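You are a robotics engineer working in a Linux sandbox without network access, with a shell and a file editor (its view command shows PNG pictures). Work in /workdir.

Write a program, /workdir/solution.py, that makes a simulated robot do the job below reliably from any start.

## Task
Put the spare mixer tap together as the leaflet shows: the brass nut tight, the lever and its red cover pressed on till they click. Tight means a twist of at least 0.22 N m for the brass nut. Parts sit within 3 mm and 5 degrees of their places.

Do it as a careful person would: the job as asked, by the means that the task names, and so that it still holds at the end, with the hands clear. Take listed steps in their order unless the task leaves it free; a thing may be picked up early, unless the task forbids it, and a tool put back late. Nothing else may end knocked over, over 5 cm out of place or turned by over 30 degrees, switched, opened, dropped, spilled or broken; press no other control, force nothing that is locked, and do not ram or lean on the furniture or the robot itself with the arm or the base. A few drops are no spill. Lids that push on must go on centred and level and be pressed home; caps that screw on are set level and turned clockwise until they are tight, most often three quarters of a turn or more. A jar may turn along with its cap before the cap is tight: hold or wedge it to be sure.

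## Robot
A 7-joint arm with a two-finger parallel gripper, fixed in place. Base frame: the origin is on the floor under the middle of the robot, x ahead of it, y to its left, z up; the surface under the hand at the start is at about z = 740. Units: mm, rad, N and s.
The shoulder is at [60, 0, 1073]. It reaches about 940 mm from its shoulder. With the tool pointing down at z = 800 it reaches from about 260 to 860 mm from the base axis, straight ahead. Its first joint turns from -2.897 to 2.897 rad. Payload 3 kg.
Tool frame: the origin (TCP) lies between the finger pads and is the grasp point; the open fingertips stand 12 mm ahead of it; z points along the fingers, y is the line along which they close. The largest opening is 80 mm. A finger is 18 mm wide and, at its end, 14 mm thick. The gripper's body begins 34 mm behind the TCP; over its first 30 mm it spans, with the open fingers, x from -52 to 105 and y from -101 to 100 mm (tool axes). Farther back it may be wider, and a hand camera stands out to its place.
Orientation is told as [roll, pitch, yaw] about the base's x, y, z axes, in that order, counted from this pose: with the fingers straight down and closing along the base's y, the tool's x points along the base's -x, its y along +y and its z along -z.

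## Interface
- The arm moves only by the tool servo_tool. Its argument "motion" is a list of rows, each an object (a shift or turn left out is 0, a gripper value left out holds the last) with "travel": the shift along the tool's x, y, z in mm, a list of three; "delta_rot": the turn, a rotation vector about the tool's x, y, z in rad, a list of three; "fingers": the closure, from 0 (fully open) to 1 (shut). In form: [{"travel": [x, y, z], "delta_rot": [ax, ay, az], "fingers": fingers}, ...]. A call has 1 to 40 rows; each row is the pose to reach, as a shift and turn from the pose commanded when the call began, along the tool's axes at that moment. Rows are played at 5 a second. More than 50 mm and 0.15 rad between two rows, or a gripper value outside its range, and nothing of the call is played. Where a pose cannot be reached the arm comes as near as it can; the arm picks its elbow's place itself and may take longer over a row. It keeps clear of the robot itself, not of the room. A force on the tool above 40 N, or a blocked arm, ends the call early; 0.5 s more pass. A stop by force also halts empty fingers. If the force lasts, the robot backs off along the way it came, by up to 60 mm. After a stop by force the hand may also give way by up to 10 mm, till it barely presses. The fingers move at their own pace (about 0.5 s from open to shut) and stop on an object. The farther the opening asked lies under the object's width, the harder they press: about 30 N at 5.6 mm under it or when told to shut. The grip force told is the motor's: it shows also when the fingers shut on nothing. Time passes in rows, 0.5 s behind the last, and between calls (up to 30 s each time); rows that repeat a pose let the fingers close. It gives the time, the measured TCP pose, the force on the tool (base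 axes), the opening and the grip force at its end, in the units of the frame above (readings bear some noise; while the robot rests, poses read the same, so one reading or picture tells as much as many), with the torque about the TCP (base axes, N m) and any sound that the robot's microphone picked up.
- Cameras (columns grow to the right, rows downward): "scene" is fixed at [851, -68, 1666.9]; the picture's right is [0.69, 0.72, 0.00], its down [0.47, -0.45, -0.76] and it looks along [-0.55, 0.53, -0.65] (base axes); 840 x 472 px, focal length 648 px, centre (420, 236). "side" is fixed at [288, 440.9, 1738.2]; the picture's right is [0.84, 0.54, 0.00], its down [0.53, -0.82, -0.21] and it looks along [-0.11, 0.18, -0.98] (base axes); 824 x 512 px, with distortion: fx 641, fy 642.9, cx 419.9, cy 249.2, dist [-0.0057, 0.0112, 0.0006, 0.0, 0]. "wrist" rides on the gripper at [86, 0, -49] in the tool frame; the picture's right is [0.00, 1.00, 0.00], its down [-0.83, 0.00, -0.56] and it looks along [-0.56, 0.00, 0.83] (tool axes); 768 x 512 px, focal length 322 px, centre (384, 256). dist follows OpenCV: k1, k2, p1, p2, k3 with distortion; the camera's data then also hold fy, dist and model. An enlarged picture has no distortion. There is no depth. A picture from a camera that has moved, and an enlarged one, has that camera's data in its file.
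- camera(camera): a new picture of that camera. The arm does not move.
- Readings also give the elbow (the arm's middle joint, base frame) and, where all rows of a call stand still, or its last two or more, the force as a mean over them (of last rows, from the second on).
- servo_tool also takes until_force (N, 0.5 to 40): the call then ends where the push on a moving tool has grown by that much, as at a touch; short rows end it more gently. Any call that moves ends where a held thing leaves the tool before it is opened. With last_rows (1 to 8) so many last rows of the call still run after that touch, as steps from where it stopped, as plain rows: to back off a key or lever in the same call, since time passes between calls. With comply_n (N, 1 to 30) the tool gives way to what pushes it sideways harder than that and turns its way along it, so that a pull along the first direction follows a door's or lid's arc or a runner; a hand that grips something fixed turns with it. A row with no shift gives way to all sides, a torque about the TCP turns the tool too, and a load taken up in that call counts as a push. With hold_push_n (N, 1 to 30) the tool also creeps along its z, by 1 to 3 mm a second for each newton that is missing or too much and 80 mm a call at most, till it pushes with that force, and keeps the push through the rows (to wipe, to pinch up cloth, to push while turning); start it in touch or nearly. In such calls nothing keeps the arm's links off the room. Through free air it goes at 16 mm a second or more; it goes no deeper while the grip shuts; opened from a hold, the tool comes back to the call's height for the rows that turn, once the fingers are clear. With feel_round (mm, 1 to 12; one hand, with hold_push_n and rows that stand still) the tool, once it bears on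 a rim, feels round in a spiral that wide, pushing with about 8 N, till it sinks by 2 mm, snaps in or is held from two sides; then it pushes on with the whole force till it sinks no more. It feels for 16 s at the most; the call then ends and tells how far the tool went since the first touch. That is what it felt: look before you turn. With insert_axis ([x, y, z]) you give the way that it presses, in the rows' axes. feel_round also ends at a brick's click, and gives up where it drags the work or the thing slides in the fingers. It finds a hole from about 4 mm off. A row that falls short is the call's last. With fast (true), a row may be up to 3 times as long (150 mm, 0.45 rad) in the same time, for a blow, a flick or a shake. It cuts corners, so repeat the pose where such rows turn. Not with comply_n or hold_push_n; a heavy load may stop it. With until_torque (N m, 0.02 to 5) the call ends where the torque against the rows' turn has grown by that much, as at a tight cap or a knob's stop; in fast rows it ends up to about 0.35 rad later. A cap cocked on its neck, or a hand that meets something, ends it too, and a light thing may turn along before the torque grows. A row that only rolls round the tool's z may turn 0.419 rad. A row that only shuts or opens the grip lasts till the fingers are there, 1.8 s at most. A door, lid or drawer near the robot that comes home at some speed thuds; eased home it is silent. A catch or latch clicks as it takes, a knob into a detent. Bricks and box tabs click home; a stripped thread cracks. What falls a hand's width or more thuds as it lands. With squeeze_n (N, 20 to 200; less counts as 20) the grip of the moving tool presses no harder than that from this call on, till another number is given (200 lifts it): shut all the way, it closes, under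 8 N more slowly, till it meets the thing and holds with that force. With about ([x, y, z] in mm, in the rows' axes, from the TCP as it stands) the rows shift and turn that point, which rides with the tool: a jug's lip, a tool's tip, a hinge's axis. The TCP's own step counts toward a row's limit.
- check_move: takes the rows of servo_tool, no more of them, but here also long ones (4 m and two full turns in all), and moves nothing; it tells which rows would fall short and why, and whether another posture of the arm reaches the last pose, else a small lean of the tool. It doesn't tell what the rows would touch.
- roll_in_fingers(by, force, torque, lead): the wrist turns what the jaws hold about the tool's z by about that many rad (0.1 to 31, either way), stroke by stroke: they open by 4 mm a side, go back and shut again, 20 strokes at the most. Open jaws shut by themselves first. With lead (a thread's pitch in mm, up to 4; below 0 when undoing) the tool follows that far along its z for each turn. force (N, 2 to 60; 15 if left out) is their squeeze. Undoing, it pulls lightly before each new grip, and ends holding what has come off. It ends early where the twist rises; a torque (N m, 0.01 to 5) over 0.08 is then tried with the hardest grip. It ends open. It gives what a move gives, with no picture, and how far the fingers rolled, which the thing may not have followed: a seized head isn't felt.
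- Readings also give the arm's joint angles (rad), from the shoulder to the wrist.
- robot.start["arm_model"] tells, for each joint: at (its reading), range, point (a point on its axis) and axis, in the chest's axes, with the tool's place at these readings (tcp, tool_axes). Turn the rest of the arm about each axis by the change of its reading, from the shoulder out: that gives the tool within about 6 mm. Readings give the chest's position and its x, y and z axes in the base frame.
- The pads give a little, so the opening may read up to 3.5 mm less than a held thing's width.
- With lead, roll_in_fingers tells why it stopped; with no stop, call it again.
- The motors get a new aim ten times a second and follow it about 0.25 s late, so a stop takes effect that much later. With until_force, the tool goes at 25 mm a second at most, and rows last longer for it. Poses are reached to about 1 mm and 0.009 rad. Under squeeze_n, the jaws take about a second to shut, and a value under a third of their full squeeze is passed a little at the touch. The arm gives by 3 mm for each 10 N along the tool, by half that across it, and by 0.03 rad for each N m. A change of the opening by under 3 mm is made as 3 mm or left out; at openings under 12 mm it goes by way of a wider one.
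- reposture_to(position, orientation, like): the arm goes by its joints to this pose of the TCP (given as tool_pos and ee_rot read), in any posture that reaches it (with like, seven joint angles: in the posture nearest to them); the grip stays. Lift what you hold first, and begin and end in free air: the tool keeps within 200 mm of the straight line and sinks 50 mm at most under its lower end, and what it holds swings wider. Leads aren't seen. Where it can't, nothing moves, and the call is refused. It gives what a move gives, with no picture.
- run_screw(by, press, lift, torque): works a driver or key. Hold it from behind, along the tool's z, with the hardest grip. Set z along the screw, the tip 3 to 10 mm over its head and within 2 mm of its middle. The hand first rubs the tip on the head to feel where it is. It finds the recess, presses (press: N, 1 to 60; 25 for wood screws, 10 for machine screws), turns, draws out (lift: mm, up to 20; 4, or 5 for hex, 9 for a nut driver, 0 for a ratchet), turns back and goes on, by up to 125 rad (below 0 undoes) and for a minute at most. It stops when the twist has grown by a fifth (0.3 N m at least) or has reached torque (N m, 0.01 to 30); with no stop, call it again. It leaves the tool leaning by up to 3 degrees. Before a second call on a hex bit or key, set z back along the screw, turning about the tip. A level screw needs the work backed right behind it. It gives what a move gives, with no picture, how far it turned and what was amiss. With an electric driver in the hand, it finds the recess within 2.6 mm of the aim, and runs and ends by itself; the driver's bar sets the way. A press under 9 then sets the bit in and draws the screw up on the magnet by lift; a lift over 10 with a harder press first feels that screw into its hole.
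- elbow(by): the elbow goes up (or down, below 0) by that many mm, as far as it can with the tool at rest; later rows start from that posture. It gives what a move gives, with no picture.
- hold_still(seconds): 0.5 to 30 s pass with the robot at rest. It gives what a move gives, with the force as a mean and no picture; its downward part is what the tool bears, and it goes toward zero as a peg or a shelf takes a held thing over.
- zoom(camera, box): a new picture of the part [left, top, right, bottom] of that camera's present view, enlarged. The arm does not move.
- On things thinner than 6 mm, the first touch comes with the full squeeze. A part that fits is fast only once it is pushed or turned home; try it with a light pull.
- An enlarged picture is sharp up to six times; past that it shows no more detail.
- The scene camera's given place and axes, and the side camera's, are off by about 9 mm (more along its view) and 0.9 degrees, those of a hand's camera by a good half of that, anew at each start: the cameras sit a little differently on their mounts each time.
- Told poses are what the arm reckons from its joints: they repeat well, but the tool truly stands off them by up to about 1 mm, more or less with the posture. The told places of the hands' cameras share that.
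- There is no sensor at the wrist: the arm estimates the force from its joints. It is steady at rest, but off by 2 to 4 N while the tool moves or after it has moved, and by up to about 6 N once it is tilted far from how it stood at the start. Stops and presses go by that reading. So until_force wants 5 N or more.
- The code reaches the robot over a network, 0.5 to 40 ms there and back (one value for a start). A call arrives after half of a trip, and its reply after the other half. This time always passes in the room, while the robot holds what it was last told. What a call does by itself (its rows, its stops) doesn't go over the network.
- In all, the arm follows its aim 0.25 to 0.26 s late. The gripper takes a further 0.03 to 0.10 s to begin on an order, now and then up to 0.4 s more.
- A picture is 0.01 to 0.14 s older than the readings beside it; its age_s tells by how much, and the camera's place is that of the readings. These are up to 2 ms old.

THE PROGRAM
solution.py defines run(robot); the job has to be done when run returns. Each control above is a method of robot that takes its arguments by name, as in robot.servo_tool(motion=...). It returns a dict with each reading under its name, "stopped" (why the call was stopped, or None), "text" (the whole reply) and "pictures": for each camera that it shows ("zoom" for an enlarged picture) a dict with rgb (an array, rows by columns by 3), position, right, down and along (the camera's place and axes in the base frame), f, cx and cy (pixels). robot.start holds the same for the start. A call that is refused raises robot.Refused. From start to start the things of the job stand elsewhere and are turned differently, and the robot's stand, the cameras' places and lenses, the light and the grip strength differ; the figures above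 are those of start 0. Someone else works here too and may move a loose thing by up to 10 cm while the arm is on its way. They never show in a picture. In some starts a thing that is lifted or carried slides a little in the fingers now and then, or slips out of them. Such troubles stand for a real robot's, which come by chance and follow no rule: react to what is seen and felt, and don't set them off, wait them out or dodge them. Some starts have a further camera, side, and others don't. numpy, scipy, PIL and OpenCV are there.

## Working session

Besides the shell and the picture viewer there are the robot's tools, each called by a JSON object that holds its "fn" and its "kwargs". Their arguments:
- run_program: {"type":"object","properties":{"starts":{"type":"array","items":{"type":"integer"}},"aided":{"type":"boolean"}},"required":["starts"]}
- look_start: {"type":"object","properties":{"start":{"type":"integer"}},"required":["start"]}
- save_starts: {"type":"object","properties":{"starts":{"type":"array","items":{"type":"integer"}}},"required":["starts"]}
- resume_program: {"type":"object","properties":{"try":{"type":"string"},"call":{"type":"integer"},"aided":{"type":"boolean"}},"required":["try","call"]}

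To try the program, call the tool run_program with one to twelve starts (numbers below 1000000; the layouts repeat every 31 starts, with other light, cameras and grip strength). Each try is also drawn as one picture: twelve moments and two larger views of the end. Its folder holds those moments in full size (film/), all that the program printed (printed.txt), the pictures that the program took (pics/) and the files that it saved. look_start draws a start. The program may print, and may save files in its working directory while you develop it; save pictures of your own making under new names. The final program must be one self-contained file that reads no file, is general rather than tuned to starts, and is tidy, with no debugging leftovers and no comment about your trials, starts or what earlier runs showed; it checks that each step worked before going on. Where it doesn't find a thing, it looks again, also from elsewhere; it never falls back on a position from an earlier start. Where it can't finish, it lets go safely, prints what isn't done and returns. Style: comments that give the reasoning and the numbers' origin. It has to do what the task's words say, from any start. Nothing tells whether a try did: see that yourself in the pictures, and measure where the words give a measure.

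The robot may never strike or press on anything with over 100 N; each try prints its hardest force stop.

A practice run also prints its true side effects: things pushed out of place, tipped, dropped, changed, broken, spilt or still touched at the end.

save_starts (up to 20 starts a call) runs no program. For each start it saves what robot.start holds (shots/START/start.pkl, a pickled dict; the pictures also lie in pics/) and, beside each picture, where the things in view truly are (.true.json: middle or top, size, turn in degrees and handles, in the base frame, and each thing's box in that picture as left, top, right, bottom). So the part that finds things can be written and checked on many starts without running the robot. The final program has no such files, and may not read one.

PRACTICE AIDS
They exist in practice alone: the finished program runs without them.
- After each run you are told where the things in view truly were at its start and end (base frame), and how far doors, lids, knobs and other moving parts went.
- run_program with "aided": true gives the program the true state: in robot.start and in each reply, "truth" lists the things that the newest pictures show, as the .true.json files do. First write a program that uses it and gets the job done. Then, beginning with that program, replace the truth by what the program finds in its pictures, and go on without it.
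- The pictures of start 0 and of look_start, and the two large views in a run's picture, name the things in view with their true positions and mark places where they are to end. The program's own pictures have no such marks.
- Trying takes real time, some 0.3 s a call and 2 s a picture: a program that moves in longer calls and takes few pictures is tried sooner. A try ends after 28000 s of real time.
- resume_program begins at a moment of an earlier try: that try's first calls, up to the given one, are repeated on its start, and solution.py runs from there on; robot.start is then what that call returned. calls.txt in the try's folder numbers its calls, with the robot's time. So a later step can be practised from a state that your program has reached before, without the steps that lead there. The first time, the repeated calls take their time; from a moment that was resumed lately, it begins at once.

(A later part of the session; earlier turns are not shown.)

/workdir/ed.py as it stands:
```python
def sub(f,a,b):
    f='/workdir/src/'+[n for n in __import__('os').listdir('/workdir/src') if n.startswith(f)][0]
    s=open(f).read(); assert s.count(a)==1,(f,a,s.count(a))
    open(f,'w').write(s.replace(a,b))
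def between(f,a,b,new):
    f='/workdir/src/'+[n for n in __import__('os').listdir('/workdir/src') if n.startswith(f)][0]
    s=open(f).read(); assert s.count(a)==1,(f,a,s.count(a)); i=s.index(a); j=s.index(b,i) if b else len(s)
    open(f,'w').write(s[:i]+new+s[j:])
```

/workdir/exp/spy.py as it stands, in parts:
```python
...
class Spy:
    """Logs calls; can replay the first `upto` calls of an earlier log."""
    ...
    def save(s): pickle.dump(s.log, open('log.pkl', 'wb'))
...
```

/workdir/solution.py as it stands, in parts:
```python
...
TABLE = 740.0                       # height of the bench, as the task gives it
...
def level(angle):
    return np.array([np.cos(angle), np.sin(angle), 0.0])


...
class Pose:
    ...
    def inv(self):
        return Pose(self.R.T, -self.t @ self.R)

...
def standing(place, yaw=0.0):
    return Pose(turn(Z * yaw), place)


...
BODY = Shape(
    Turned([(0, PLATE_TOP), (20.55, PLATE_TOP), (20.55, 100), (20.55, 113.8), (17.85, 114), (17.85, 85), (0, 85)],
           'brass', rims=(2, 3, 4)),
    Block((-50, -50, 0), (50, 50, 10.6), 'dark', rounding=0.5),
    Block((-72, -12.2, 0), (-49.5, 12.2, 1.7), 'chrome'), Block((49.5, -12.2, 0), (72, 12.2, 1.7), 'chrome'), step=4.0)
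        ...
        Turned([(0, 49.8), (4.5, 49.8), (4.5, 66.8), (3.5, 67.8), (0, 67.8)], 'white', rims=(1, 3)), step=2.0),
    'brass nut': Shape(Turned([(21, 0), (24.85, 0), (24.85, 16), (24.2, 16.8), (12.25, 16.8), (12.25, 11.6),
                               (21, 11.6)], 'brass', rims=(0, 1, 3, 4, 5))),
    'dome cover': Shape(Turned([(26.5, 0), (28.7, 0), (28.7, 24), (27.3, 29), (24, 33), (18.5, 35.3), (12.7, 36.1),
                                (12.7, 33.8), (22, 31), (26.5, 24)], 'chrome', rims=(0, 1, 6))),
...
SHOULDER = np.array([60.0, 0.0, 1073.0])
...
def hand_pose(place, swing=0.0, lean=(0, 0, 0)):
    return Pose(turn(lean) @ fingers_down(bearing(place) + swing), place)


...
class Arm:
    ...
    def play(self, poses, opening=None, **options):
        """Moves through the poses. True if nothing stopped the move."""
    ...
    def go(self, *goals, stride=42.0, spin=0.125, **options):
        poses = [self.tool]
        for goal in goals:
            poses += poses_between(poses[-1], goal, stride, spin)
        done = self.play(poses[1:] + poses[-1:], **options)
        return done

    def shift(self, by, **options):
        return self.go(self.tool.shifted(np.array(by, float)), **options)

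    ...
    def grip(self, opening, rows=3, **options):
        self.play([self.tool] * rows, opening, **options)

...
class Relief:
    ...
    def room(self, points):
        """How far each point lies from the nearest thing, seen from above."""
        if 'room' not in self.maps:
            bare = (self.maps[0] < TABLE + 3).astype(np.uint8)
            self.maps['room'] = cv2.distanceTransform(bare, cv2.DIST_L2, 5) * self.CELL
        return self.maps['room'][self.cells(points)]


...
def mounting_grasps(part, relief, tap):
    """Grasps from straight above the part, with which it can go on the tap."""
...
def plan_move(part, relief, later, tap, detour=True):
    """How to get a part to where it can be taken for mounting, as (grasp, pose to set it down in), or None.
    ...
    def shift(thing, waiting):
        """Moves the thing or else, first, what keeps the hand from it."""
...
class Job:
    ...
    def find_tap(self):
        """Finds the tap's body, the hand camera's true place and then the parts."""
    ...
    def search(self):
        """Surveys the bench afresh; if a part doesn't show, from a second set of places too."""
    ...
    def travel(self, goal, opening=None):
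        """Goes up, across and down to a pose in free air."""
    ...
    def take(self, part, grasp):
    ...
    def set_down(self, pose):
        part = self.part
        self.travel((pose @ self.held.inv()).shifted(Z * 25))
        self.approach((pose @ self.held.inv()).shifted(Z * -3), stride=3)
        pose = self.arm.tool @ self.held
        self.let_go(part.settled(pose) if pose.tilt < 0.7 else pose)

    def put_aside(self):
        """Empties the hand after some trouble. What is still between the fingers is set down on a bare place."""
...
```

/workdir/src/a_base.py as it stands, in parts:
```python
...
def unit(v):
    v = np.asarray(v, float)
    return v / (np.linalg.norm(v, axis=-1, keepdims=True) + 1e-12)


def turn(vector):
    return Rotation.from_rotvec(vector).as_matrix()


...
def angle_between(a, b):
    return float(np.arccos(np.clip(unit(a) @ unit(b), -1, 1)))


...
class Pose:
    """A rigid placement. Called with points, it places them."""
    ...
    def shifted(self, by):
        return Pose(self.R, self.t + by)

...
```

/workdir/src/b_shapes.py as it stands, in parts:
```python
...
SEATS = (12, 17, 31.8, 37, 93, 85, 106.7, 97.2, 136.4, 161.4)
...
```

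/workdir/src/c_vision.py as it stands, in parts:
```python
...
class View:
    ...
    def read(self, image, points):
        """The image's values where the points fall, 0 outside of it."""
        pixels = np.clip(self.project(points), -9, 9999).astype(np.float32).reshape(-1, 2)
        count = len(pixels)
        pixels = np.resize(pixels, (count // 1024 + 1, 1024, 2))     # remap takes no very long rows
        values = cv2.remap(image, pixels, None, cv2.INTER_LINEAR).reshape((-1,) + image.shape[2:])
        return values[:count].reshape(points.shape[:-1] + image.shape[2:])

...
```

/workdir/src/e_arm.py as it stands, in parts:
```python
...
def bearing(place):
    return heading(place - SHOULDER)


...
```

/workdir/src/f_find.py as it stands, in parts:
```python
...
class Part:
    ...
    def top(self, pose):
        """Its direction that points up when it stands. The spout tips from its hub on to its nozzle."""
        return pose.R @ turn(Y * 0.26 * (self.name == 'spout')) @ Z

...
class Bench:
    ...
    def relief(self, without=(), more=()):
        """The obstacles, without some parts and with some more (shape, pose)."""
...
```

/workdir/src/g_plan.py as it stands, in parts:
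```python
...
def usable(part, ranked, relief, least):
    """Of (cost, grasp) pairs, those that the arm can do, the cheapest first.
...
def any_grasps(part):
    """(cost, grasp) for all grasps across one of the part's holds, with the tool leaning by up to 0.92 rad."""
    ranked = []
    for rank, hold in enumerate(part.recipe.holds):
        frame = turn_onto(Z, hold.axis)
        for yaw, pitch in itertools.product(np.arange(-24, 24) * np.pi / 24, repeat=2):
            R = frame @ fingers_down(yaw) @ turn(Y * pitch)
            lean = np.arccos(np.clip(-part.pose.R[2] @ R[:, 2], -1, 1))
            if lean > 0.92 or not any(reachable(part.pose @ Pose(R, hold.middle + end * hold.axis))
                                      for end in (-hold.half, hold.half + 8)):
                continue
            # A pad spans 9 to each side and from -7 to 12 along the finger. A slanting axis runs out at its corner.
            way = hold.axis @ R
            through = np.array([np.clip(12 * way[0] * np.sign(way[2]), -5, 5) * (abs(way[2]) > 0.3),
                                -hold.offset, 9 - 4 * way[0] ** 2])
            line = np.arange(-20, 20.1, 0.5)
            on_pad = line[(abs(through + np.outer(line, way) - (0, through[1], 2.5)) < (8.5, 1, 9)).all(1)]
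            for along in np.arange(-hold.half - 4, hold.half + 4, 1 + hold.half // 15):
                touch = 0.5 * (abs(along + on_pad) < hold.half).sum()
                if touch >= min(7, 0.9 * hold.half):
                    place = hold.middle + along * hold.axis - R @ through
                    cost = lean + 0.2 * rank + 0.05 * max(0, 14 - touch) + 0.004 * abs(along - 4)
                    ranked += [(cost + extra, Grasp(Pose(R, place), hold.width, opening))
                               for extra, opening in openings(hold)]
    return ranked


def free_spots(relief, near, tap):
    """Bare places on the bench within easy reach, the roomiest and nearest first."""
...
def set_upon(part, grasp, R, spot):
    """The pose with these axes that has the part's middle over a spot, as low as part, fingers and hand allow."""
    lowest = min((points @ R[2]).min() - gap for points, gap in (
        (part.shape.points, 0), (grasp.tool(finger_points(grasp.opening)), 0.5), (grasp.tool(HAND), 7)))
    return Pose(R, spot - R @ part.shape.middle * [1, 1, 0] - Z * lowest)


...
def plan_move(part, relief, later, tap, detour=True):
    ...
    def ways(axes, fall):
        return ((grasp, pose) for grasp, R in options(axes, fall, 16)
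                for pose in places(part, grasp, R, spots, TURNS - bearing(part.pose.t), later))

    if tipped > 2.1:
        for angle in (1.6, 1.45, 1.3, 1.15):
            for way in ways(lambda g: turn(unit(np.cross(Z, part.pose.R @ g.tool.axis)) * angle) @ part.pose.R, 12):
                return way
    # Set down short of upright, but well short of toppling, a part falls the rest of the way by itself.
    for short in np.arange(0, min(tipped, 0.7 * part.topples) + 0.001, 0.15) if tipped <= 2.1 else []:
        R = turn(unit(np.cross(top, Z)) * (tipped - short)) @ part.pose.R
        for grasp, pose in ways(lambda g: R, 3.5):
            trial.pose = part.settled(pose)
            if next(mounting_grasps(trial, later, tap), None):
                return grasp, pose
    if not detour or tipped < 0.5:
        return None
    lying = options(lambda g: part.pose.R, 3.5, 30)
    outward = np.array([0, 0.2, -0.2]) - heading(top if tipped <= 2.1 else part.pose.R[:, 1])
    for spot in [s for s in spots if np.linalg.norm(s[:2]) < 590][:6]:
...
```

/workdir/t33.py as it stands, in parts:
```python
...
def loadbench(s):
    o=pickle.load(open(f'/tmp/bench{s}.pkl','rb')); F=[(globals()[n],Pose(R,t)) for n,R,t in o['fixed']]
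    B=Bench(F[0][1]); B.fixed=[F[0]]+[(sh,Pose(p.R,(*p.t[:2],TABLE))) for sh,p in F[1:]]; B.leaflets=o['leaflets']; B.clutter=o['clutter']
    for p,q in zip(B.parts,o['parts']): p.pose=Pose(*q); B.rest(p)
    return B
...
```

```bash
cd /workdir; cat > t42.py <<'E'
__name__='x'; exec(open('t33.py').read())
B=loadbench(3); p=B.parts[9]
for k in range(9): B.parts[k].fitted=True; B.parts[k].pose=B.tap.shifted(Z*SEATS[k])
rel=B.relief([p]); spot=free_spots(rel,p.pose.t,B.tap)[0]
R=turn(Z*bearing(spot))@turn(Y*np.pi/2); p.pose=Pose(R,spot-Z*(p.shape.points@R[2]).min())
seen=set()
for g in usable(p,any_grasps(p),rel,3):
    t=p.pose@g.tool; pitch=angle_between(g.tool.axis,-Z)
    if pitch>1.6 or abs(t.R[2,1])>.05: continue
    out=[]
    for short in (0,.3,.45,.6):
        R2=turn(unit(np.cross(p.top(p.pose),Z))*(np.pi/2-short))@R
        out.append((round(angle_between(R2@g.tool.axis,-Z),2),round(set_upon(p,g,R2,np.zeros(3))(p.shape.points)[:,2].min(),1)))
    print(round(angle_between(t.axis,-Z),2),'cam',round(t.R[2,0],2),g.tool.t.round(1),g.opening,np.array(out).tolist())
E
python t42.py | head -40
```

```text
0.0 cam -0.0 [-5. -0.  9.] 33.8 [[1.57, 87.6], [1.27, 46.9], [1.12, 25.4], [0.97, 16.1]]
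0.0 cam 0.0 [-5.  0.  9.] 33.8 [[1.57, 103.0], [1.27, 84.9], [1.12, 73.1], [0.97, 59.8]]
0.0 cam -0.0 [-5. -0.  8.] 33.8 [[1.57, 88.6], [1.27, 47.9], [1.12, 26.3], [0.97, 16.9]]
0.0 cam 0.0 [-5.  0.  8.] 33.8 [[1.57, 104.0], [1.27, 85.8], [1.12, 74.0], [0.97, 60.6]]
0.0 cam -0.0 [-5. -0.  7.] 33.8 [[1.57, 89.6], [1.27, 48.8], [1.12, 27.2], [0.97, 17.7]]
0.0 cam 0.0 [-5.  0.  7.] 33.8 [[1.57, 105.0], [1.27, 86.8], [1.12, 74.9], [0.97, 61.5]]
0.0 cam -0.0 [-5. -0.  6.] 33.8 [[1.57, 90.6], [1.27, 49.8], [1.12, 28.1], [0.97, 18.5]]
0.0 cam 0.0 [-5.  0.  6.] 33.8 [[1.57, 106.0], [1.27, 87.8], [1.12, 75.8], [0.97, 62.3]]
0.0 cam -0.0 [-5. -0.  5.] 33.8 [[1.57, 91.6], [1.27, 50.8], [1.12, 29.0], [0.97, 19.4]]
0.0 cam 0.0 [-5.  0.  5.] 33.8 [[1.57, 107.0], [1.27, 88.7], [1.12, 76.7], [0.97, 63.1]]
0.0 cam -0.0 [-5. -0.  4.] 33.8 [[1.57, 92.6], [1.27, 51.7], [1.12, 29.9], [0.97, 20.2]]
0.0 cam 0.0 [-5.  0.  4.] 33.8 [[1.57, 108.0], [1.27, 89.7], [1.12, 77.6], [0.97, 63.9]]
0.0 cam -0.0 [-5. -0.  3.] 33.8 [[1.57, 93.6], [1.27, 52.7], [1.12, 30.8], [0.97, 21.0]]
0.0 cam 0.0 [-5.  0.  3.] 33.8 [[1.57, 109.0], [1.27, 90.6], [1.12, 78.5], [0.97, 64.8]]
0.0 cam -0.0 [-5. -0.  2.] 33.8 [[1.57, 94.6], [1.27, 53.6], [1.12, 31.7], [0.97, 21.8]]
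0.0 cam 0.0 [-5.  0.  2.] 33.8 [[1.57, 110.0], [1.27, 91.6], [1.12, 79.4], [0.97, 65.6]]
0.0 cam -0.0 [-5. -0.  1.] 33.8 [[1.57, 95.6], [1.27, 54.6], [1.12, 32.6], [0.97, 22.7]]
0.0 cam 0.0 [-5.  0.  1.] 33.8 [[1.57, 111.0], [1.27, 92.5], [1.12, 80.3], [0.97, 66.4]]
0.0 cam -0.0 [-5. -0. 10.] 33.8 [[1.57, 86.6], [1.27, 46.0], [1.12, 24.5], [0.97, 15.2]]
0.0 cam 0.0 [-5.  0. 10.] 33.8 [[1.57, 102.0], [1.27, 83.9], [1.12, 72.2], [0.97, 59.0]]
0.0 cam -0.0 [-5. -0.  0.] 33.8 [[1.57, 96.6], [1.27, 55.5], [1.12, 33.5], [0.97, 23.5]]
0.0 cam 0.0 [-5.  0.  0.] 33.8 [[1.57, 112.0], [1.27, 93.5], [1.12, 81.2], [0.97, 67.2]]
0.0 cam -0.0 [-5. -0. 11.] 33.8 [[1.57, 85.6], [1.27, 45.0], [1.12, 23.6], [0.97, 14.4]]
0.0 cam 0.0 [-5.  0. 11.] 33.8 [[1.57, 101.0], [1.27, 83.0], [1.12, 71.3], [0.97, 58.2]]
0.13 cam -0.13 [-5.  -0.   9.7] 33.8 [[1.44, 71.5], [1.14, 28.3], [0.99, 17.5], [0.84, 7.8]]
0.13 cam 0.13 [-5.   0.   9.7] 33.8 [[1.44, 97.0], [1.14, 75.2], [0.99, 61.8], [0.84, 47.3]]
0.13 cam -0.13 [-5.  -0.   8.7] 33.8 [[1.44, 72.5], [1.14, 29.3], [0.99, 18.4], [0.84, 8.6]]
0.13 cam 0.13 [-5.   0.   8.7] 33.8 [[1.44, 98.0], [1.14, 76.1], [0.99, 62.7], [0.84, 48.1]]
0.13 cam -0.13 [-5.  -0.   7.7] 33.8 [[1.44, 73.5], [1.14, 30.2], [0.99, 19.3], [0.84, 9.5]]
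0.13 cam 0.13 [-5.   0.   7.7] 33.8 [[1.44, 99.0], [1.14, 77.1], [0.99, 63.6], [0.84, 48.9]]
0.0 cam -0.0 [-5. -0. -1.] 33.8 [[1.57, 97.6], [1.27, 56.5], [1.12, 34.4], [0.97, 24.3]]
0.0 cam 0.0 [-5.  0. -1.] 33.8 [[1.57, 113.0], [1.27, 94.4], [1.12, 82.1], [0.97, 68.1]]
0.13 cam -0.13 [-5.  -0.   6.7] 33.8 [[1.44, 74.5], [1.14, 31.2], [0.99, 20.2], [0.84, 10.3]]
0.13 cam 0.13 [-5.   0.   6.7] 33.8 [[1.44, 100.0], [1.14, 78.1], [0.99, 64.5], [0.84, 49.8]]
0.13 cam -0.13 [-5.  -0.   5.7] 33.8 [[1.44, 75.5], [1.14, 32.2], [0.99, 21.1], [0.84, 11.1]]
0.13 cam 0.13 [-5.   0.   5.7] 33.8 [[1.44, 101.0], [1.14, 79.0], [0.99, 65.4], [0.84, 50.6]]
0.13 cam -0.13 [-5.  -0.   4.7] 33.8 [[1.44, 76.5], [1.14, 33.1], [0.99, 22.0], [0.84, 11.9]]
0.13 cam 0.13 [-5.   0.   4.7] 33.8 [[1.44, 102.0], [1.14, 80.0], [0.99, 66.3], [0.84, 51.4]]
0.13 cam -0.13 [-5.  -0.   3.7] 33.8 [[1.44, 77.5], [1.14, 34.1], [0.99, 22.9], [0.84, 12.8]]
0.13 cam 0.13 [-5.   0.   3.7] 33.8 [[1.44, 103.0], [1.14, 80.9], [0.99, 67.2], [0.84, 52.2]]
```

```bash
cd /workdir; cat > /tmp/p.py <<'E'
import sys; sys.path.insert(0,'/workdir')
from ed import *
sub('g',"""            way = hold.axis @ R
            through = np.array([np.clip(12 * way[0] * np.sign(way[2]), -5, 5) * (abs(way[2]) > 0.3),
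                                -hold.offset, 9 - 4 * way[0] ** 2])
""","""            # One across the fingers lies deeper, unless the thing is so thin that they would meet the bench.
            way = hold.axis @ R
            through = np.array([np.clip(12 * way[0] * np.sign(way[2]), -5, 5) * (abs(way[2]) > 0.3),
                                -hold.offset, 9 - (4 if hold.width > 19 else 1.5) * way[0] ** 2])
""")
sub('g',"for grasp, pose in ways(lambda g: R, 3.5):","for grasp, pose in ways(lambda g: R, 3.5 + 6 * short):")
E
python /tmp/p.py; export OMP_NUM_THREADS=1; (timeout 560 python t41.py 2 0 7 12 > /tmp/a.txt 2>&1 &  timeout 560 python t41.py 3 3 9 14 > /tmp/b.txt 2>&1; wait); cat /tmp/a.txt /tmp/b.txt | grep -E 'FAIL|red cover|lever|cartr|Error'
```

```text
0 lever roll 3.1 r840 room40: [ w43 lean0.64>0.81 tilt1.68 h0] [ w8 lean0.52>0.90 tilt0.15 h0] ok 3s
0 lever roll 1.6 r841 room32: [ w8 lean0.67>0.62 tilt0.30 h0] ok 1s
0 red cover roll 3.1 r636 room37: [ w18 lean0.39>0.76 tilt1.99 h6] [ w18 lean0.26>0.86 tilt0.45 h6] ok 5s
0 red cover roll 1.6 r673 room95: [ w18 lean0.26>0.86 tilt0.45 h6] ok 1s
0 cartridge roll 1.6 r871 room52: [ w23 lean0.13>0.13 tilt1.57 h0] [ w23 lean0.79>0.79 tilt0.00 h3] ok 3s
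7 lever roll 3.1 r671 room136: [ w43 lean0.71>0.89 tilt1.59 h4] [ w43 lean0.41>0.73 tilt0.45 h3] ok 7s
7 lever roll 1.6 r734 room60: [ w8 lean0.70>0.63 tilt0.30 h0] ok 2s
7 red cover roll 3.1 r877 room17: [ w18 lean0.39>0.76 tilt1.99 h6] [ w18 lean0.26>0.86 tilt0.45 h6] ok 3s
7 red cover roll 1.6 r864 room76: [ w18 lean0.26>0.86 tilt0.45 h5] ok 0s
7 cartridge roll 1.6 r547 room112: [ w23 lean0.67>0.77 tilt0.15 h4] ok 1s
12 lever roll 3.1 r475 room60: [ w43 lean0.89>0.71 tilt1.52 h8] [ w43 lean0.39>0.73 tilt0.45 h3] ok 4s
12 lever roll 1.6 r497 room68: [ w43 lean0.00>0.00 tilt1.57 h0] [ w43 lean0.41>0.73 tilt0.45 h5] ok 11s
12 red cover roll 3.1 r766 room109: [ w18 lean0.39>0.76 tilt1.99 h6] [ w18 lean0.26>0.86 tilt0.45 h6] ok 4s
12 red cover roll 1.6 r872 room137: FAIL 0s
12 cartridge roll 1.6 r729 room16: FAIL 2s
3 lever roll 3.1 r771 room224: [ w43 lean0.68>0.92 tilt1.57 h7] [ w43 lean0.41>0.73 tilt0.45 h3] ok 5s
3 lever roll 1.6 r566 room126: [ w8 lean0.79>0.64 tilt0.15 h0] ok 2s
3 red cover roll 3.1 r483 room35: [ w18 lean0.26>0.89 tilt1.99 h12] [ w18 lean0.26>0.86 tilt0.45 h6] ok 4s
3 red cover roll 1.6 r574 room81: [ w18 lean0.26>0.86 tilt0.45 h6] ok 1s
3 cartridge roll 1.6 r466 room12: [ w35 lean0.00>0.00 tilt1.57 h0] [ w23 lean0.39>0.88 tilt0.30 h0] ok 4s
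9 lever roll 3.1 r702 room172: [ w43 lean0.75>0.85 tilt1.51 h2] [ w43 lean0.41>0.73 tilt0.45 h3] ok 5s
9 lever roll 1.6 r764 room12: [ w43 lean0.19>0.85 tilt0.60 h6] ok 4s
9 red cover roll 3.1 r795 room129: [ w18 lean0.39>0.76 tilt1.99 h6] [ w18 lean0.26>0.86 tilt0.45 h6] ok 4s
9 red cover roll 1.6 r812 room127: [ w18 lean0.26>0.86 tilt0.45 h6] ok 0s
9 cartridge roll 1.6 r689 room9: FAIL 2s
14 lever roll 3.1 r903 room84: [ w43 lean0.68>0.92 tilt1.57 h7] [ w43 lean0.41>0.73 tilt0.45 h3] ok 3s
14 lever roll 1.6 r890 room58: [ w43 lean0.29>0.29 tilt1.57 h0] [ w8 lean0.52>0.90 tilt0.15 h0] ok 4s
14 red cover roll 3.1 r465 room75: [ w18 lean0.39>0.76 tilt1.99 h6] [ w18 lean0.26>0.86 tilt0.45 h6] ok 5s
14 red cover roll 1.6 r514 room126: [ w18 lean0.26>0.86 tilt0.45 h6] ok 0s
14 cartridge roll 1.6 r720 room6: [ w23 lean0.39>0.88 tilt0.30 h0] ok 1s
```

```bash
cd /workdir; cat > exp/e12.py <<'E'

REPLAY = (None, 0)
def _run(spy):
    job = Job(spy); arm = job.arm; job.find_tap(); B = job.bench
    names = ['lever', 'red cover', 'cartridge', 'brass nut', 'dome cover']
    parts = [next(p for p in B.parts if p.name == n) for n in names]; done = []
    for k, part in enumerate(parts):
        rel = B.relief([part])
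        ranked = [(-angle_between((part.pose @ g.tool).axis, -Z) * (k % 2 == 0) * 2 + c, g) for c, g in any_grasps(part) if g.width > 10]
        g = next(usable(part, ranked, rel, 8), None)
        if g is None: continue
        try: job.take(part, g)
        except Trouble as e: print('TROUBLE', e); continue
        b = bearing(B.tap.t) - 0.75 + 0.27 * k
        spot = SHOULDER * X + level(b) * 400 + Z * (TABLE + 130)
        job.travel(hand_pose(spot + Z * 80))
        arm.go(hand_pose(spot + Z * 80, 0, level(b + np.pi / 2) * 1.45))
        R = arm.tool.R; tilt = lambda a: (Pose(R @ turn(Z * a)) @ job.held).tilt
        a = max((0, -3.0), key=tilt)
        if a: arm.play([Pose(R @ turn(Z * x), arm.tool.t) for x in np.linspace(0, a, 25)[1:]])
        arm.shift(Z * -80)
        print('DROP', part.name, (arm.tool @ job.held).tilt, (arm.tool @ job.held).t)
        arm.grip(80); job.part = None; part.pose = None; arm.shift(Z * 100)
        if a: arm.play([Pose(R @ turn(Z * x), arm.tool.t) for x in np.linspace(a, 0, 25)[1:]])
        arm.go(hand_pose(spot + Z * 150)); done.append(part)
    print('SCRAMBLED', spy.n)
    job.search()
    for part in done:
        for k in range(7):
            try:
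                job.put_aside()
                if part.pose is None: job.search()
                if part.pose is None: print('NOTFOUND', part.name); break
                rel = B.relief([part])
                if next(mounting_grasps(part, rel, B.tap), None): print('UPRIGHT', part.name, part.pose.t, part.pose.tilt); break
                plan = plan_move(part, rel, rel, B.tap)
                if not plan: print('NOPLAN', part.name); break
                print('=====', part.name, 'tilt %.2f -> %.2f' % (part.pose.tilt, plan[1].tilt), plan[1].t, plan[0].tool.t, plan[0].width, spy.n)
                job.take(part, plan[0]); job.set_down(plan[1])
            except Trouble as e: print('TROUBLE', e)
    job.search()
def run(robot):
    spy = Spy(robot, *REPLAY); t0 = time.time()
    try: _run(spy)
    except Exception:
        import traceback; print(traceback.format_exc())
    finally:
        spy.save(); print('real', time.time() - t0); print('=' * 1600)
E
cat src/[a-h]_*.py exp/spy.py exp/e12.py > solution.py
```

```text
(no output)
```

{"fn": "run_program", "kwargs": {"starts": [37,46]}}

```text
start 37: the program ran to its end; ended at 322 s after 132 calls; force stops 0; side effects: mt lever on the floor; mt cartridge was dropped, not set down; mt lever was dropped, not set down; mt nut was dropped, not set down; picture: runs/021_start37/film.png
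truly, at the start (base frame, mm): base seal middle [82.0, 575.0, 762.0], turned -4.0 degrees; plinth ring middle [306.0, 482.0, 747.0], turned -133.0 degrees; slip ring middle [89.0, 665.0, 762.0], turned -4.0 degrees; swivel spout middle [296.0, 476.0, 771.0], turned 172.0 degrees; slip ring middle [96.0, 754.0, 762.0], turned -4.0 degrees; tap cartridge middle [416.0, 721.0, 774.0], turned 47.0 degrees; dome cover middle [329.0, 371.0, 758.0], turned 129.0 degrees; brass nut middle [213.0, 727.0, 748.0], turned -105.0 degrees; spare tap lever middle [435.0, 588.0, 758.0], turned 7.0 degrees; screw cover middle [526.0, 714.0, 746.0], turned 141.0 degrees; tap parts board middle [44.0, 668.0, 766.0], turned -4.0 degrees
truly, at the end (base frame, mm): base seal middle [82.0, 575.0, 762.0], turned -4.0 degrees; plinth ring middle [306.0, 482.0, 747.0], turned -133.0 degrees; slip ring middle [89.0, 665.0, 762.0], turned -4.0 degrees; swivel spout middle [296.0, 476.0, 771.0], turned 172.0 degrees; slip ring middle [96.0, 754.0, 762.0], turned -4.0 degrees; tap cartridge middle [103.0, -171.0, 63.0], turned 33.0 degrees; dome cover middle [33.0, 472.0, 758.0], turned 51.0 degrees; brass nut middle [164.0, 447.0, 748.0], turned -137.0 degrees; spare tap lever middle [925.0, 86.0, 16.0], turned 154.0 degrees; screw cover middle [346.0, 299.0, 749.0], turned 157.0 degrees; rail knob middle [-145.0, 578.0, 752.0], turned 0.0 degrees; rail knob middle [-205.0, 578.0, 752.0], turned 0.0 degrees; cutlery pot middle [-175.0, 673.0, 787.0], turned 0.0 degrees
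~~~^^^^^
  File "solution.py", line 1997, in _run
    job.search()
    ~~~~~~~~~~^^
  File "solution.py", line 1533, in search
    self.take_stock(pictures)
    ~~~~~~~~~~~~~~~^^^^^^^^^^
  File "solution.py", line 1542, in take_stock
    self.examine(part)
    ~~~~~~~~~~~~^^^^^^
  File "solution.py", line 1492, in examine
    self.overlook(bearing(middle) + side / radius, radius)
    ~~~~~~~~~~~~~^^^^^^^^^^^^^^^^^^^^^^^^^^^^^^^^^^^^^^^^^
  File "solution.py", line 1478, in overlook
    self.travel(hand_pose(SHOULDER * X + level(min(towards, LEFTMOST)) * (radius + 86) + Z * (TABLE + 340)), 80)
    ~~~~~~~~~~~^^^^^^^^^^^^^^^^^^^^^^^^^^^^^^^^^^^^^^^^^^^^^^^^^^^^^^^^^^^^^^^^^^^^^^^^^^^^^^^^^^^^^^^^^^^^^^^^^
  File "solution.py", line 1649, in travel
    raise Trouble("the arm doesn't get to where it has to")
<run_path>.Trouble: the arm doesn't get to where it has to

real 489.0678400993347
=============================================================================================================================================================================================================================================================================================================================================================================================================================================================================================================================================================================================================================================================================================================================================================================================================================================================================================================================================================================================================================================================================================================================================================================================================================================================================================================================================================================================================================================================================================================================================================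===================================================================================================

start 46: the program ran to its end; ended at 75 s after 30 calls; force stops 0; side effects: none; picture: runs/021_start46/film.png
truly, at the start (base frame, mm): base seal middle [433.0, 482.0, 762.0], turned -43.0 degrees; plinth ring middle [699.0, 257.0, 747.0], turned 125.0 degrees; slip ring middle [494.0, 548.0, 762.0], turned -43.0 degrees; swivel spout middle [428.0, 331.0, 771.0], turned -65.0 degrees; slip ring middle [556.0, 614.0, 762.0], turned -43.0 degrees; tap cartridge middle [632.0, 471.0, 774.0], turned -133.0 degrees; dome cover middle [611.0, 133.0, 758.0], turned -101.0 degrees; brass nut middle [719.0, 378.0, 748.0], turned -67.0 degrees; spare tap lever middle [842.0, 205.0, 758.0], turned 52.0 degrees; screw cover middle [721.0, 465.0, 746.0], turned -46.0 degrees; rail knob middle [271.0, 617.0, 752.0], turned -45.0 degrees
truly, at the end (base frame, mm): base seal middle [433.0, 482.0, 762.0], turned -43.0 degrees; plinth ring middle [699.0, 257.0, 747.0], turned 125.0 degrees; slip ring middle [494.0, 548.0, 762.0], turned -43.0 degrees; swivel spout middle [428.0, 331.0, 771.0], turned -65.0 degrees; slip ring middle [556.0, 614.0, 762.0], turned -43.0 degrees; tap cartridge middle [632.0, 471.0, 774.0], turned -133.0 degrees; dome cover middle [611.0, 133.0, 758.0], turned -101.0 degrees; brass nut middle [716.0, 383.0, 748.0], turned -77.0 degrees; spare tap lever middle [624.0, 334.0, 759.0], turned 38.0 degrees; screw cover middle [721.0, 465.0, 746.0], turned -46.0 degrees
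[864.9 234.9 777.9] [-0.004 0.522 -3.021] F[-1.1 1.7 -0.3] T[-0.18 -0.07 -0.08] w42.9/29.0 
      miss [0.1 0.4 0.1] [ 0. -0. -2.]
  [30] t74.7 36  [797.4 155.4 950.0] [-0.267 0.328 2.569] F[0.2 2.5 1.5] T[-0.26 0.15 0.02] w0.0/22.3 stopped in row 15: the held thing left the tool; the commanded pose is now the measured one
      miss [340.4  197.52  -0.34] [-546.77 -195.57 2664.23]
Traceback (most recent call last):
  File "solution.py", line 2014, in run
    try: _run(spy)
         ~~~~^^^^^
  File "solution.py", line 1986, in _run
    job.travel(hand_pose(spot + Z * 80))
    ~~~~~~~~~~^^^^^^^^^^^^^^^^^^^^^^^^^^
  File "solution.py", line 1642, in travel
    self.check_hold()
    ~~~~~~~~~~~~~~~^^
  File "solution.py", line 1617, in check_hold
    raise Trouble(f'the {self.part.name} slipped in the fingers')
<run_path>.Trouble: the lever slipped in the fingers

real 105.24412274360657
=============================================================================================================================================================================================================================================================================================================================================================================================================================================================================================================================================================================================================================================================================================================================================================================================================================================================================================================================================================================================================================================================================================================================================================================================================================================================================================================================================================================================================================================================================================================================================================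===================================================================================================
```

```bash
cd /workdir; for d in runs/021*; do echo "## $d"; grep -E 'DROP|SCRAMBLED|WAYS|UPRIGHT|NOTFOUND|NOPLAN|TROUBLE|=====  *[a-z]|Error|line |real' $d/printed.txt | cut -c1-230; done
```

```text
## runs/021_start37
DROP lever 2.1039361436113895 [383.04 201.5  880.44]
DROP red cover 1.9707525619859476 [322.57 280.81 877.02]
DROP cartridge 2.104612309706357 [224.94 316.79 894.5 ]
DROP brass nut 1.4490638756812853 [141.91 379.05 868.21]
DROP dome cover 1.9685008833824986 [ 35.17 376.99 879.36]
SCRAMBLED 107
WAYS brass nut [(0.91, 3.14, [164.0, 448.0, 748.0]), (0.52, 0.02, [164.0, 448.0, 749.0]), (0.52, 0.02, [164.0, 448.0, 749.0])]
  File "solution.py", line 2014, in run
  File "solution.py", line 1997, in _run
  File "solution.py", line 1533, in search
  File "solution.py", line 1542, in take_stock
  File "solution.py", line 1492, in examine
  File "solution.py", line 1478, in overlook
  File "solution.py", line 1649, in travel
real 489.0678400993347
## runs/021_start46
  File "solution.py", line 2014, in run
  File "solution.py", line 1986, in _run
  File "solution.py", line 1642, in travel
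  File "solution.py", line 1617, in check_hold
real 105.24412274360657
```

```bash
cd /workdir; grep -A200 SCRAMBLED runs/021_start37/printed.txt | grep -v -E 'miss|pic$' | cut -c1-260 | head -40
```

```text
SCRAMBLED 107
  [108] t269.2 11  [-72.6 591.2 1080.1] [-0.002 -0.002 1.787] F[0.8 -0.4 0.0] T[0.03 -0.11 0.03] w80.0/0.0 
  [110] t271.3 8  [23.7 434.7 1080.3] [-0.002 -0.004 1.655] F[0.3 0.4 0.6] T[-0.02 -0.04 0.09] w80.0/0.1 
  [112] t273.3 7  [175.3 419.0 1081.1] [-0.002 0.003 1.3] F[0.4 -0.6 1.9] T[-0.03 -0.02 0.02] w80.0/0.0 
  [114] t275.7 9  [232.2 622.6 1080.7] [-0.004 -0.002 1.292] F[0.4 0.1 0.1] T[-0.09 -0.15 -0.1] w80.0/0.0 
  [116] t278.4 11  [313.5 355.4 1079.7] [0.0 -0.003 0.957] F[0.3 0.7 0.5] T[-0.14 -0.07 -0.02] w80.0/0.0 
  [118] t280.6 8  [476.2 438.7 1080.1] [0.007 0.0 0.813] F[0.8 0.0 1.3] T[-0.25 -0.02 0.06] w80.0/0.0 
FOUND slip ring False (np.float64(1.28), array([ 96.07, 754.31, 759.78]), 0.0)
FOUND slip ring False (np.float64(1.23), array([ 89.44, 664.46, 760.16]), 0.0)
FOUND base seal False (np.float64(1.24), array([ 83.  , 574.97, 759.4 ]), 0.0)
FOUND dome cover False None
FOUND cartridge False None
FOUND spout False (np.float64(1.13), array([215.38, 488.06, 746.87]), 0.27)
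FOUND lever False None
FOUND plinth ring False (np.float64(0.86), array([306.78, 482.52, 739.78]), 0.0)
FOUND brass nut False (np.float64(1.01), array([164.6 , 447.77, 739.95]), 0.0)
FOUND red cover False (np.float64(0.91), array([348.66, 301.9 , 739.93]), 0.0)
FOUND dome cover True (np.float64(1.13), array([ 33.69, 472.36, 775.27]), 3.13)
FOUND cartridge True None
FOUND lever True (np.float64(0.58), array([667.8 , 253.48, 761.94]), 1.57)
  [120] t302.0 9  [293.8 293.5 1079.7] [-0.002 -0.004 0.888] F[2.0 1.2 0.6] T[-0.24 0.19 0.08] w80.0/0.2 
  [121] t302.8 elbow by=400 [293.9 293.6 1079.7] [-0.002 -0.003 0.89] F[1.9 1.2 0.6] T[-0.24 0.19 0.07] w80.0/0.1 out of reach approached as far as the arm can: row 1
  [123] t305.8 12  [-22.4 367.2 1079.4] [0.0 0.007 1.791] F[0.9 1.3 0.7] T[-0.21 -0.02 -0.06] w80.0/0.0 
WAYS brass nut [(0.91, 3.14, [164.0, 448.0, 748.0]), (0.52, 0.02, [164.0, 448.0, 749.0]), (0.52, 0.02, [164.0, 448.0, 749.0])]
  [125] t314.7 9  [200.2 361.6 1081.0] [0.0 -0.002 1.194] F[0.0 -0.9 1.0] T[0.09 -0.36 0.03] w80.0/0.0 
  [127] t318.3 11  [-113.8 348.8 1080.0] [0.0 -0.003 2.033] F[1.7 0.0 0.1] T[-0.09 -0.03 0.02] w80.0/0.0 out of reach approached as far as the arm can: row 10 (row 10: the arm would meet the robot's body; short by 10.0 mm and 0.017 rad)
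  [128] t319.1 elbow by=400 [-113.6 348.9 1080.0] [0.0 -0.005 2.032] F[1.6 0.0 0.1] T[-0.1 -0.03 0.02] w80.0/0.0 out of reach approached as far as the arm can: row 1
  [129] t319.8 2  [-113.6 348.9 1080.0] [0.0 -0.003 2.032] F[1.7 0.0 0.1] T[-0.09 -0.02 0.01] w80.0/0.1 out of reach approached as far as the arm can: row 1 (row 1: the arm would meet the robot's body; short by 10.0 mm and 0.017 rad)
  [130] t320.6 elbow by=400 [-113.6 348.9 1080.0] [0.0 -0.003 2.032] F[1.7 -0.2 0.2] T[-0.07 -0.02 0.02] w80.0/0.0 out of reach approached as far as the arm can: row 1
  [131] t321.3 2  [-113.6 348.9 1080.0] [0.0 -0.003 2.032] F[1.6 0.0 0.2] T[-0.1 -0.04 0.02] w80.0/0.0 out of reach approached as far as the arm can: row 1 (row 1: the arm would meet the robot's body; short by 10.0 mm and 0.017 rad)
  [132] t322.1 elbow by=400 [-113.6 348.9 1080.0] [0.0 -0.003 2.032] F[1.7 -0.2 0.2] T[-0.08 -0.03 0.01] w80.0/0.1 out of reach approached as far as the arm can: row 1
Traceback (most recent call last):
  File "solution.py", line 2014, in run
    try: _run(spy)
         ~~~~^^^^^
  File "solution.py", line 1997, in _run
    job.search()
    ~~~~~~~~~~^^
  File "solution.py", line 1533, in search
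    self.take_stock(pictures)
```

View /workdir/runs/021_start37/film.png

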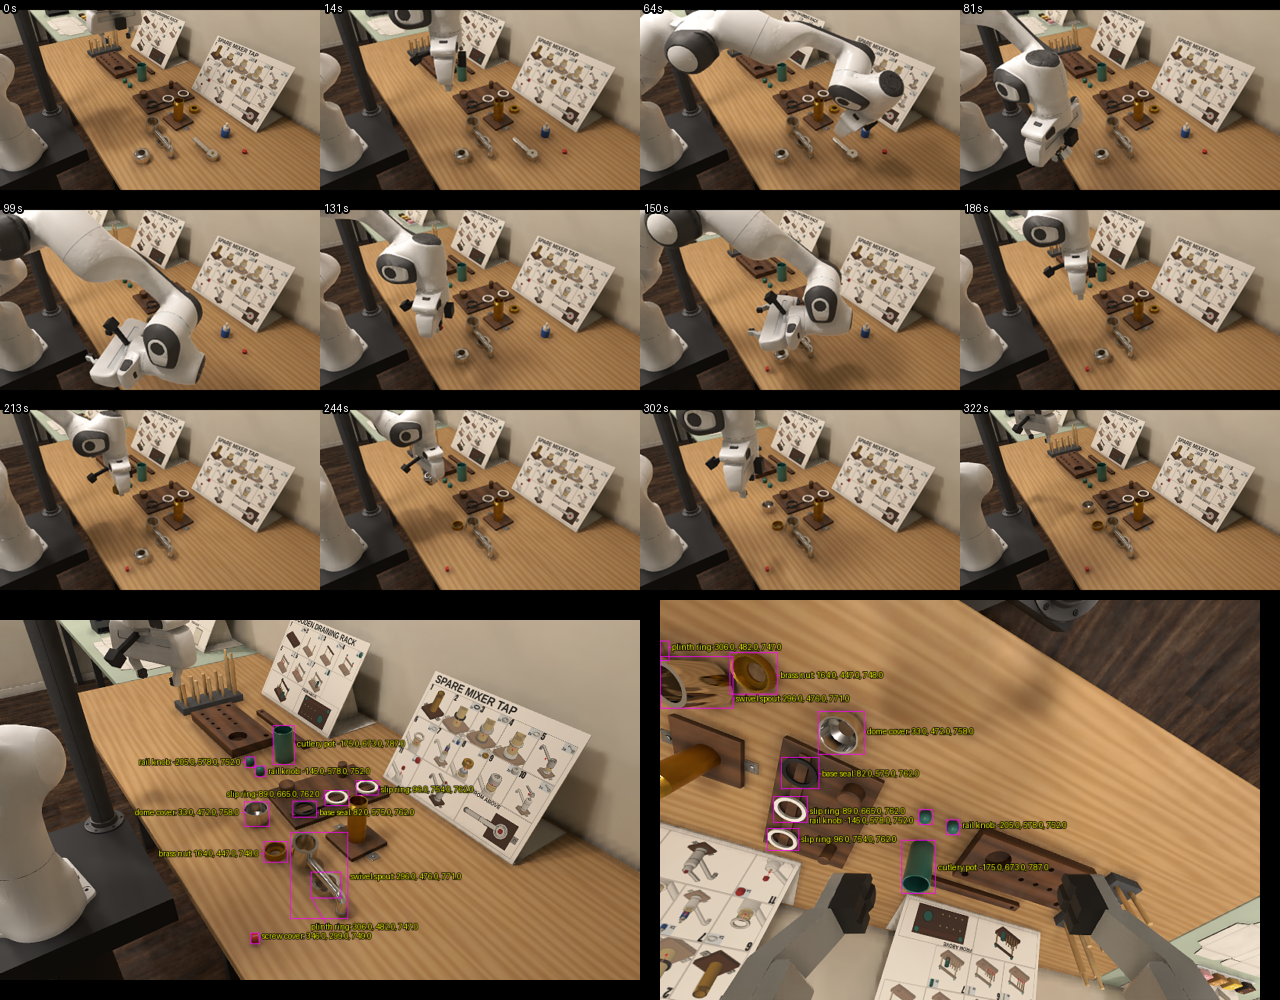

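```bash
cd /workdir; cat > /tmp/p.py <<'E'
import sys; sys.path.insert(0,'/workdir')
from ed import *
sub('h',"""        self.travel(hand_pose(SHOULDER * X + level(min(towards, LEFTMOST)) * (radius + 86) + Z * (TABLE + 340)), 80)
""","""        outward = level(min(towards, LEFTMOST - 0.15))
        self.travel(hand_pose(SHOULDER * X + outward * (radius + 86) + Z * (TABLE + 340)), 80)
""")
s=open('/workdir/exp/e12.py').read()
s=s.replace("""        b = bearing(B.tap.t) - 0.75 + 0.27 * k
        spot = SHOULDER * X + level(b) * 400 + Z * (TABLE + 130)
        job.travel(hand_pose(spot + Z * 80))
""","""        rel = B.relief([part], [(BODY, standing(u)) for u in used])
        S = np.array([SHOULDER * X + level(bearing(B.tap.t) + a) * r + Z * TABLE for a in np.arange(-0.8, 0.6, 0.05) for r in range(380, 520, 20)])
        S = S[B.tap.inv()(S)[:, 1] > -210]
        spot = S[np.argmax(rel.room(S))]; used.append(spot); b = bearing(spot); print('SPOT', spot, rel.room(spot))
        spot = spot + Z * 118 - level(b) * 20
        try: job.travel(hand_pose(spot + Z * 80))
        except Trouble as e: print('TROUBLE', e); job.put_aside(); done.append(part); continue
""").replace("done = []","done = []; used = []")
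open('/workdir/exp/e12.py','w').write(s)
E
python /tmp/p.py; cat src/[a-h]_*.py exp/spy.py exp/e12.py > solution.py
```

```text
(no output)
```

{"fn": "run_program", "kwargs": {"starts": [34,45]}}

```text
start 34: the program ran to its end; ended at 4043 s after 1523 calls; force stops 2, the hardest at 50 N; side effects: none; picture: runs/022_start34/film.png
truly, at the start (base frame, mm): base seal middle [478.0, 79.0, 762.0], turned -102.0 degrees; plinth ring middle [659.0, -356.0, 747.0], turned 169.0 degrees; slip ring middle [566.0, 60.0, 762.0], turned -102.0 degrees; swivel spout middle [568.0, 152.0, 797.0], turned 168.0 degrees; slip ring middle [654.0, 42.0, 762.0], turned -102.0 degrees; tap cartridge middle [413.0, -131.0, 774.0], turned -37.0 degrees; dome cover middle [508.0, -83.0, 758.0], turned 38.0 degrees; brass nut middle [591.0, -271.0, 748.0], turned -61.0 degrees; spare tap lever middle [441.0, -343.0, 758.0], turned -101.0 degrees; screw cover middle [535.0, -207.0, 746.0], turned -78.0 degrees
truly, at the end (base frame, mm): base seal middle [478.0, 79.0, 762.0], turned -102.0 degrees; plinth ring middle [659.0, -356.0, 747.0], turned 169.0 degrees; slip ring middle [566.0, 60.0, 762.0], turned -102.0 degrees; swivel spout middle [568.0, 152.0, 797.0], turned 168.0 degrees; slip ring middle [654.0, 42.0, 762.0], turned -102.0 degrees; tap cartridge middle [270.0, -46.0, 774.0], turned 164.0 degrees; dome cover middle [531.0, -134.0, 758.0], turned 148.0 degrees; brass nut middle [450.0, -225.0, 748.0], turned 30.0 degrees; spare tap lever middle [430.0, -387.0, 758.0], turned -55.0 degrees; screw cover middle [374.0, -187.0, 746.0], turned -108.0 degrees; tap parts board middle [575.0, 105.0, 766.0], turned -102.0 degrees
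 
      miss [ 1.06 -0.27 -0.19] [-4.91 -0.95 -4.39]
  [1518] pic
WAYS lever [(0.67, 0.01, [431.0, -386.0, 758.0]), (0.67, 0.01, [431.0, -386.0, 758.0])]
  [1519] t4038.8 10  [246.4 -303.5 1079.3] [0.0 0.002 -1.016] F[2.3 -0.9 -1.7] T[0.14 0.23 -0.32] w79.9/0.0 
      miss [ 0.22 -0.89 -0.91] [1.7  1.05 3.17]
  [1520] pic
  [1521] t4042.0 13  [415.6 -19.1 1080.2] [-0.005 -0.002 -0.063] F[1.1 -1.3 -1.4] T[-0.01 0.02 -0.3] w79.9/0.1 
      miss [ 0.55  0.31 -0.02] [-5.11 -1.7  -6.8 ]
  [1522] t4042.9 elbow by=400 [415.0 -19.8 1080.2] [-0.005 -0.001 -0.054] F[0.3 0.2 -1.9] T[0.04 -0.03 -0.29] w79.9/0.0 out of reach approached as far as the arm can: row 1
  [1523] pic
WAYS red cover [(0.92, 3.14, [374.0, -186.0, 748.0]), (0.77, 0.0, [374.0, -187.0, 750.0]), (0.77, 0.0, [374.0, -187.0, 750.0]), (0.5, 1.75, [376.0, -186.0, 748.0]), (0.49, 1.91, [375.0, -187.0, 749.0])]
real 5876.748336315155
=============================================================================================================================================================================================================================================================================================================================================================================================================================================================================================================================================================================================================================================================================================================================================================================================================================================================================================================================================================================================================================================================================================================================================================================================================================================================================================================================================================================================================================================================================================================================================================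===================================================================================================

start 45: the program ran to its end; ended at 3767 s after 1388 calls; force stops 2, the hardest at 40 N; side effects: none; picture: runs/022_start45/film.png
truly, at the start (base frame, mm): base seal middle [565.0, 104.0, 762.0], turned -93.0 degrees; plinth ring middle [732.0, -128.0, 747.0], turned 90.0 degrees; slip ring middle [655.0, 100.0, 762.0], turned -93.0 degrees; swivel spout middle [699.0, 236.0, 779.0], turned -145.0 degrees; slip ring middle [745.0, 95.0, 762.0], turned -93.0 degrees; tap cartridge middle [603.0, -300.0, 774.0], turned -113.0 degrees; dome cover middle [751.0, 0.0, 758.0], turned 87.0 degrees; brass nut middle [693.0, -291.0, 748.0], turned -61.0 degrees; spare tap lever middle [902.0, -250.0, 758.0], turned 153.0 degrees; screw cover middle [511.0, -120.0, 746.0], turned 170.0 degrees; tap parts board middle [657.0, 145.0, 766.0], turned -93.0 degrees
truly, at the end (base frame, mm): base seal middle [565.0, 104.0, 762.0], turned -93.0 degrees; plinth ring middle [732.0, -128.0, 747.0], turned 90.0 degrees; slip ring middle [655.0, 100.0, 762.0], turned -93.0 degrees; swivel spout middle [699.0, 236.0, 779.0], turned -145.0 degrees; slip ring middle [745.0, 95.0, 762.0], turned -93.0 degrees; tap cartridge middle [394.0, 180.0, 774.0], turned 42.0 degrees; dome cover middle [739.0, -23.0, 758.0], turned 86.0 degrees; brass nut middle [594.0, -227.0, 748.0], turned 76.0 degrees; spare tap lever middle [398.0, -286.0, 758.0], turned 56.0 degrees; screw cover middle [340.0, -89.0, 746.0], turned 131.0 degrees; tap parts board middle [657.0, 145.0, 766.0], turned -93.0 degrees
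t of reach approached as far as the arm can: row 1
  [1382] pic
  [1383] t3759.8 13  [409.9 -80.2 1078.3] [-0.004 0.002 -0.223] F[-1.7 -0.1 -1.0] T[0.03 -0.35 0.08] w80.0/0.0 
      miss [-0.95  1.2  -1.85] [-3.46  2.84  2.11]
  [1384] pic
WAYS lever [(0.72, 0.01, [399.0, -285.0, 757.0]), (0.72, 0.01, [399.0, -285.0, 757.0])]
  [1385] t3763.5 9  [310.8 -254.0 1080.8] [-0.004 -0.004 -0.79] F[-0.5 1.2 -0.2] T[0.07 -0.07 0.11] w80.0/0.0 
      miss [-0.19 -0.21  0.64] [-5.66  0.02 -0.85]
  [1386] pic
  [1387] t3766.5 12  [411.3 60.3 1080.8] [0.004 -0.002 0.169] F[-0.3 -0.9 -0.6] T[0.1 -0.2 0.02] w80.0/0.1 
      miss [ 0.44 -0.15  0.64] [ 4.28 -1.29 -4.8 ]
  [1388] pic
WAYS red cover [(0.95, 3.14, [339.0, -88.0, 748.0]), (0.58, 0.08, [340.0, -87.0, 746.0]), (0.58, 0.08, [340.0, -87.0, 746.0]), (0.48, 1.52, [340.0, -91.0, 747.0]), (0.45, 1.64, [339.0, -90.0, 747.0])]
real 5349.794954061508
=============================================================================================================================================================================================================================================================================================================================================================================================================================================================================================================================================================================================================================================================================================================================================================================================================================================================================================================================================================================================================================================================================================================================================================================================================================================================================================================================================================================================================================================================================================================================================================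===================================================================================================
```

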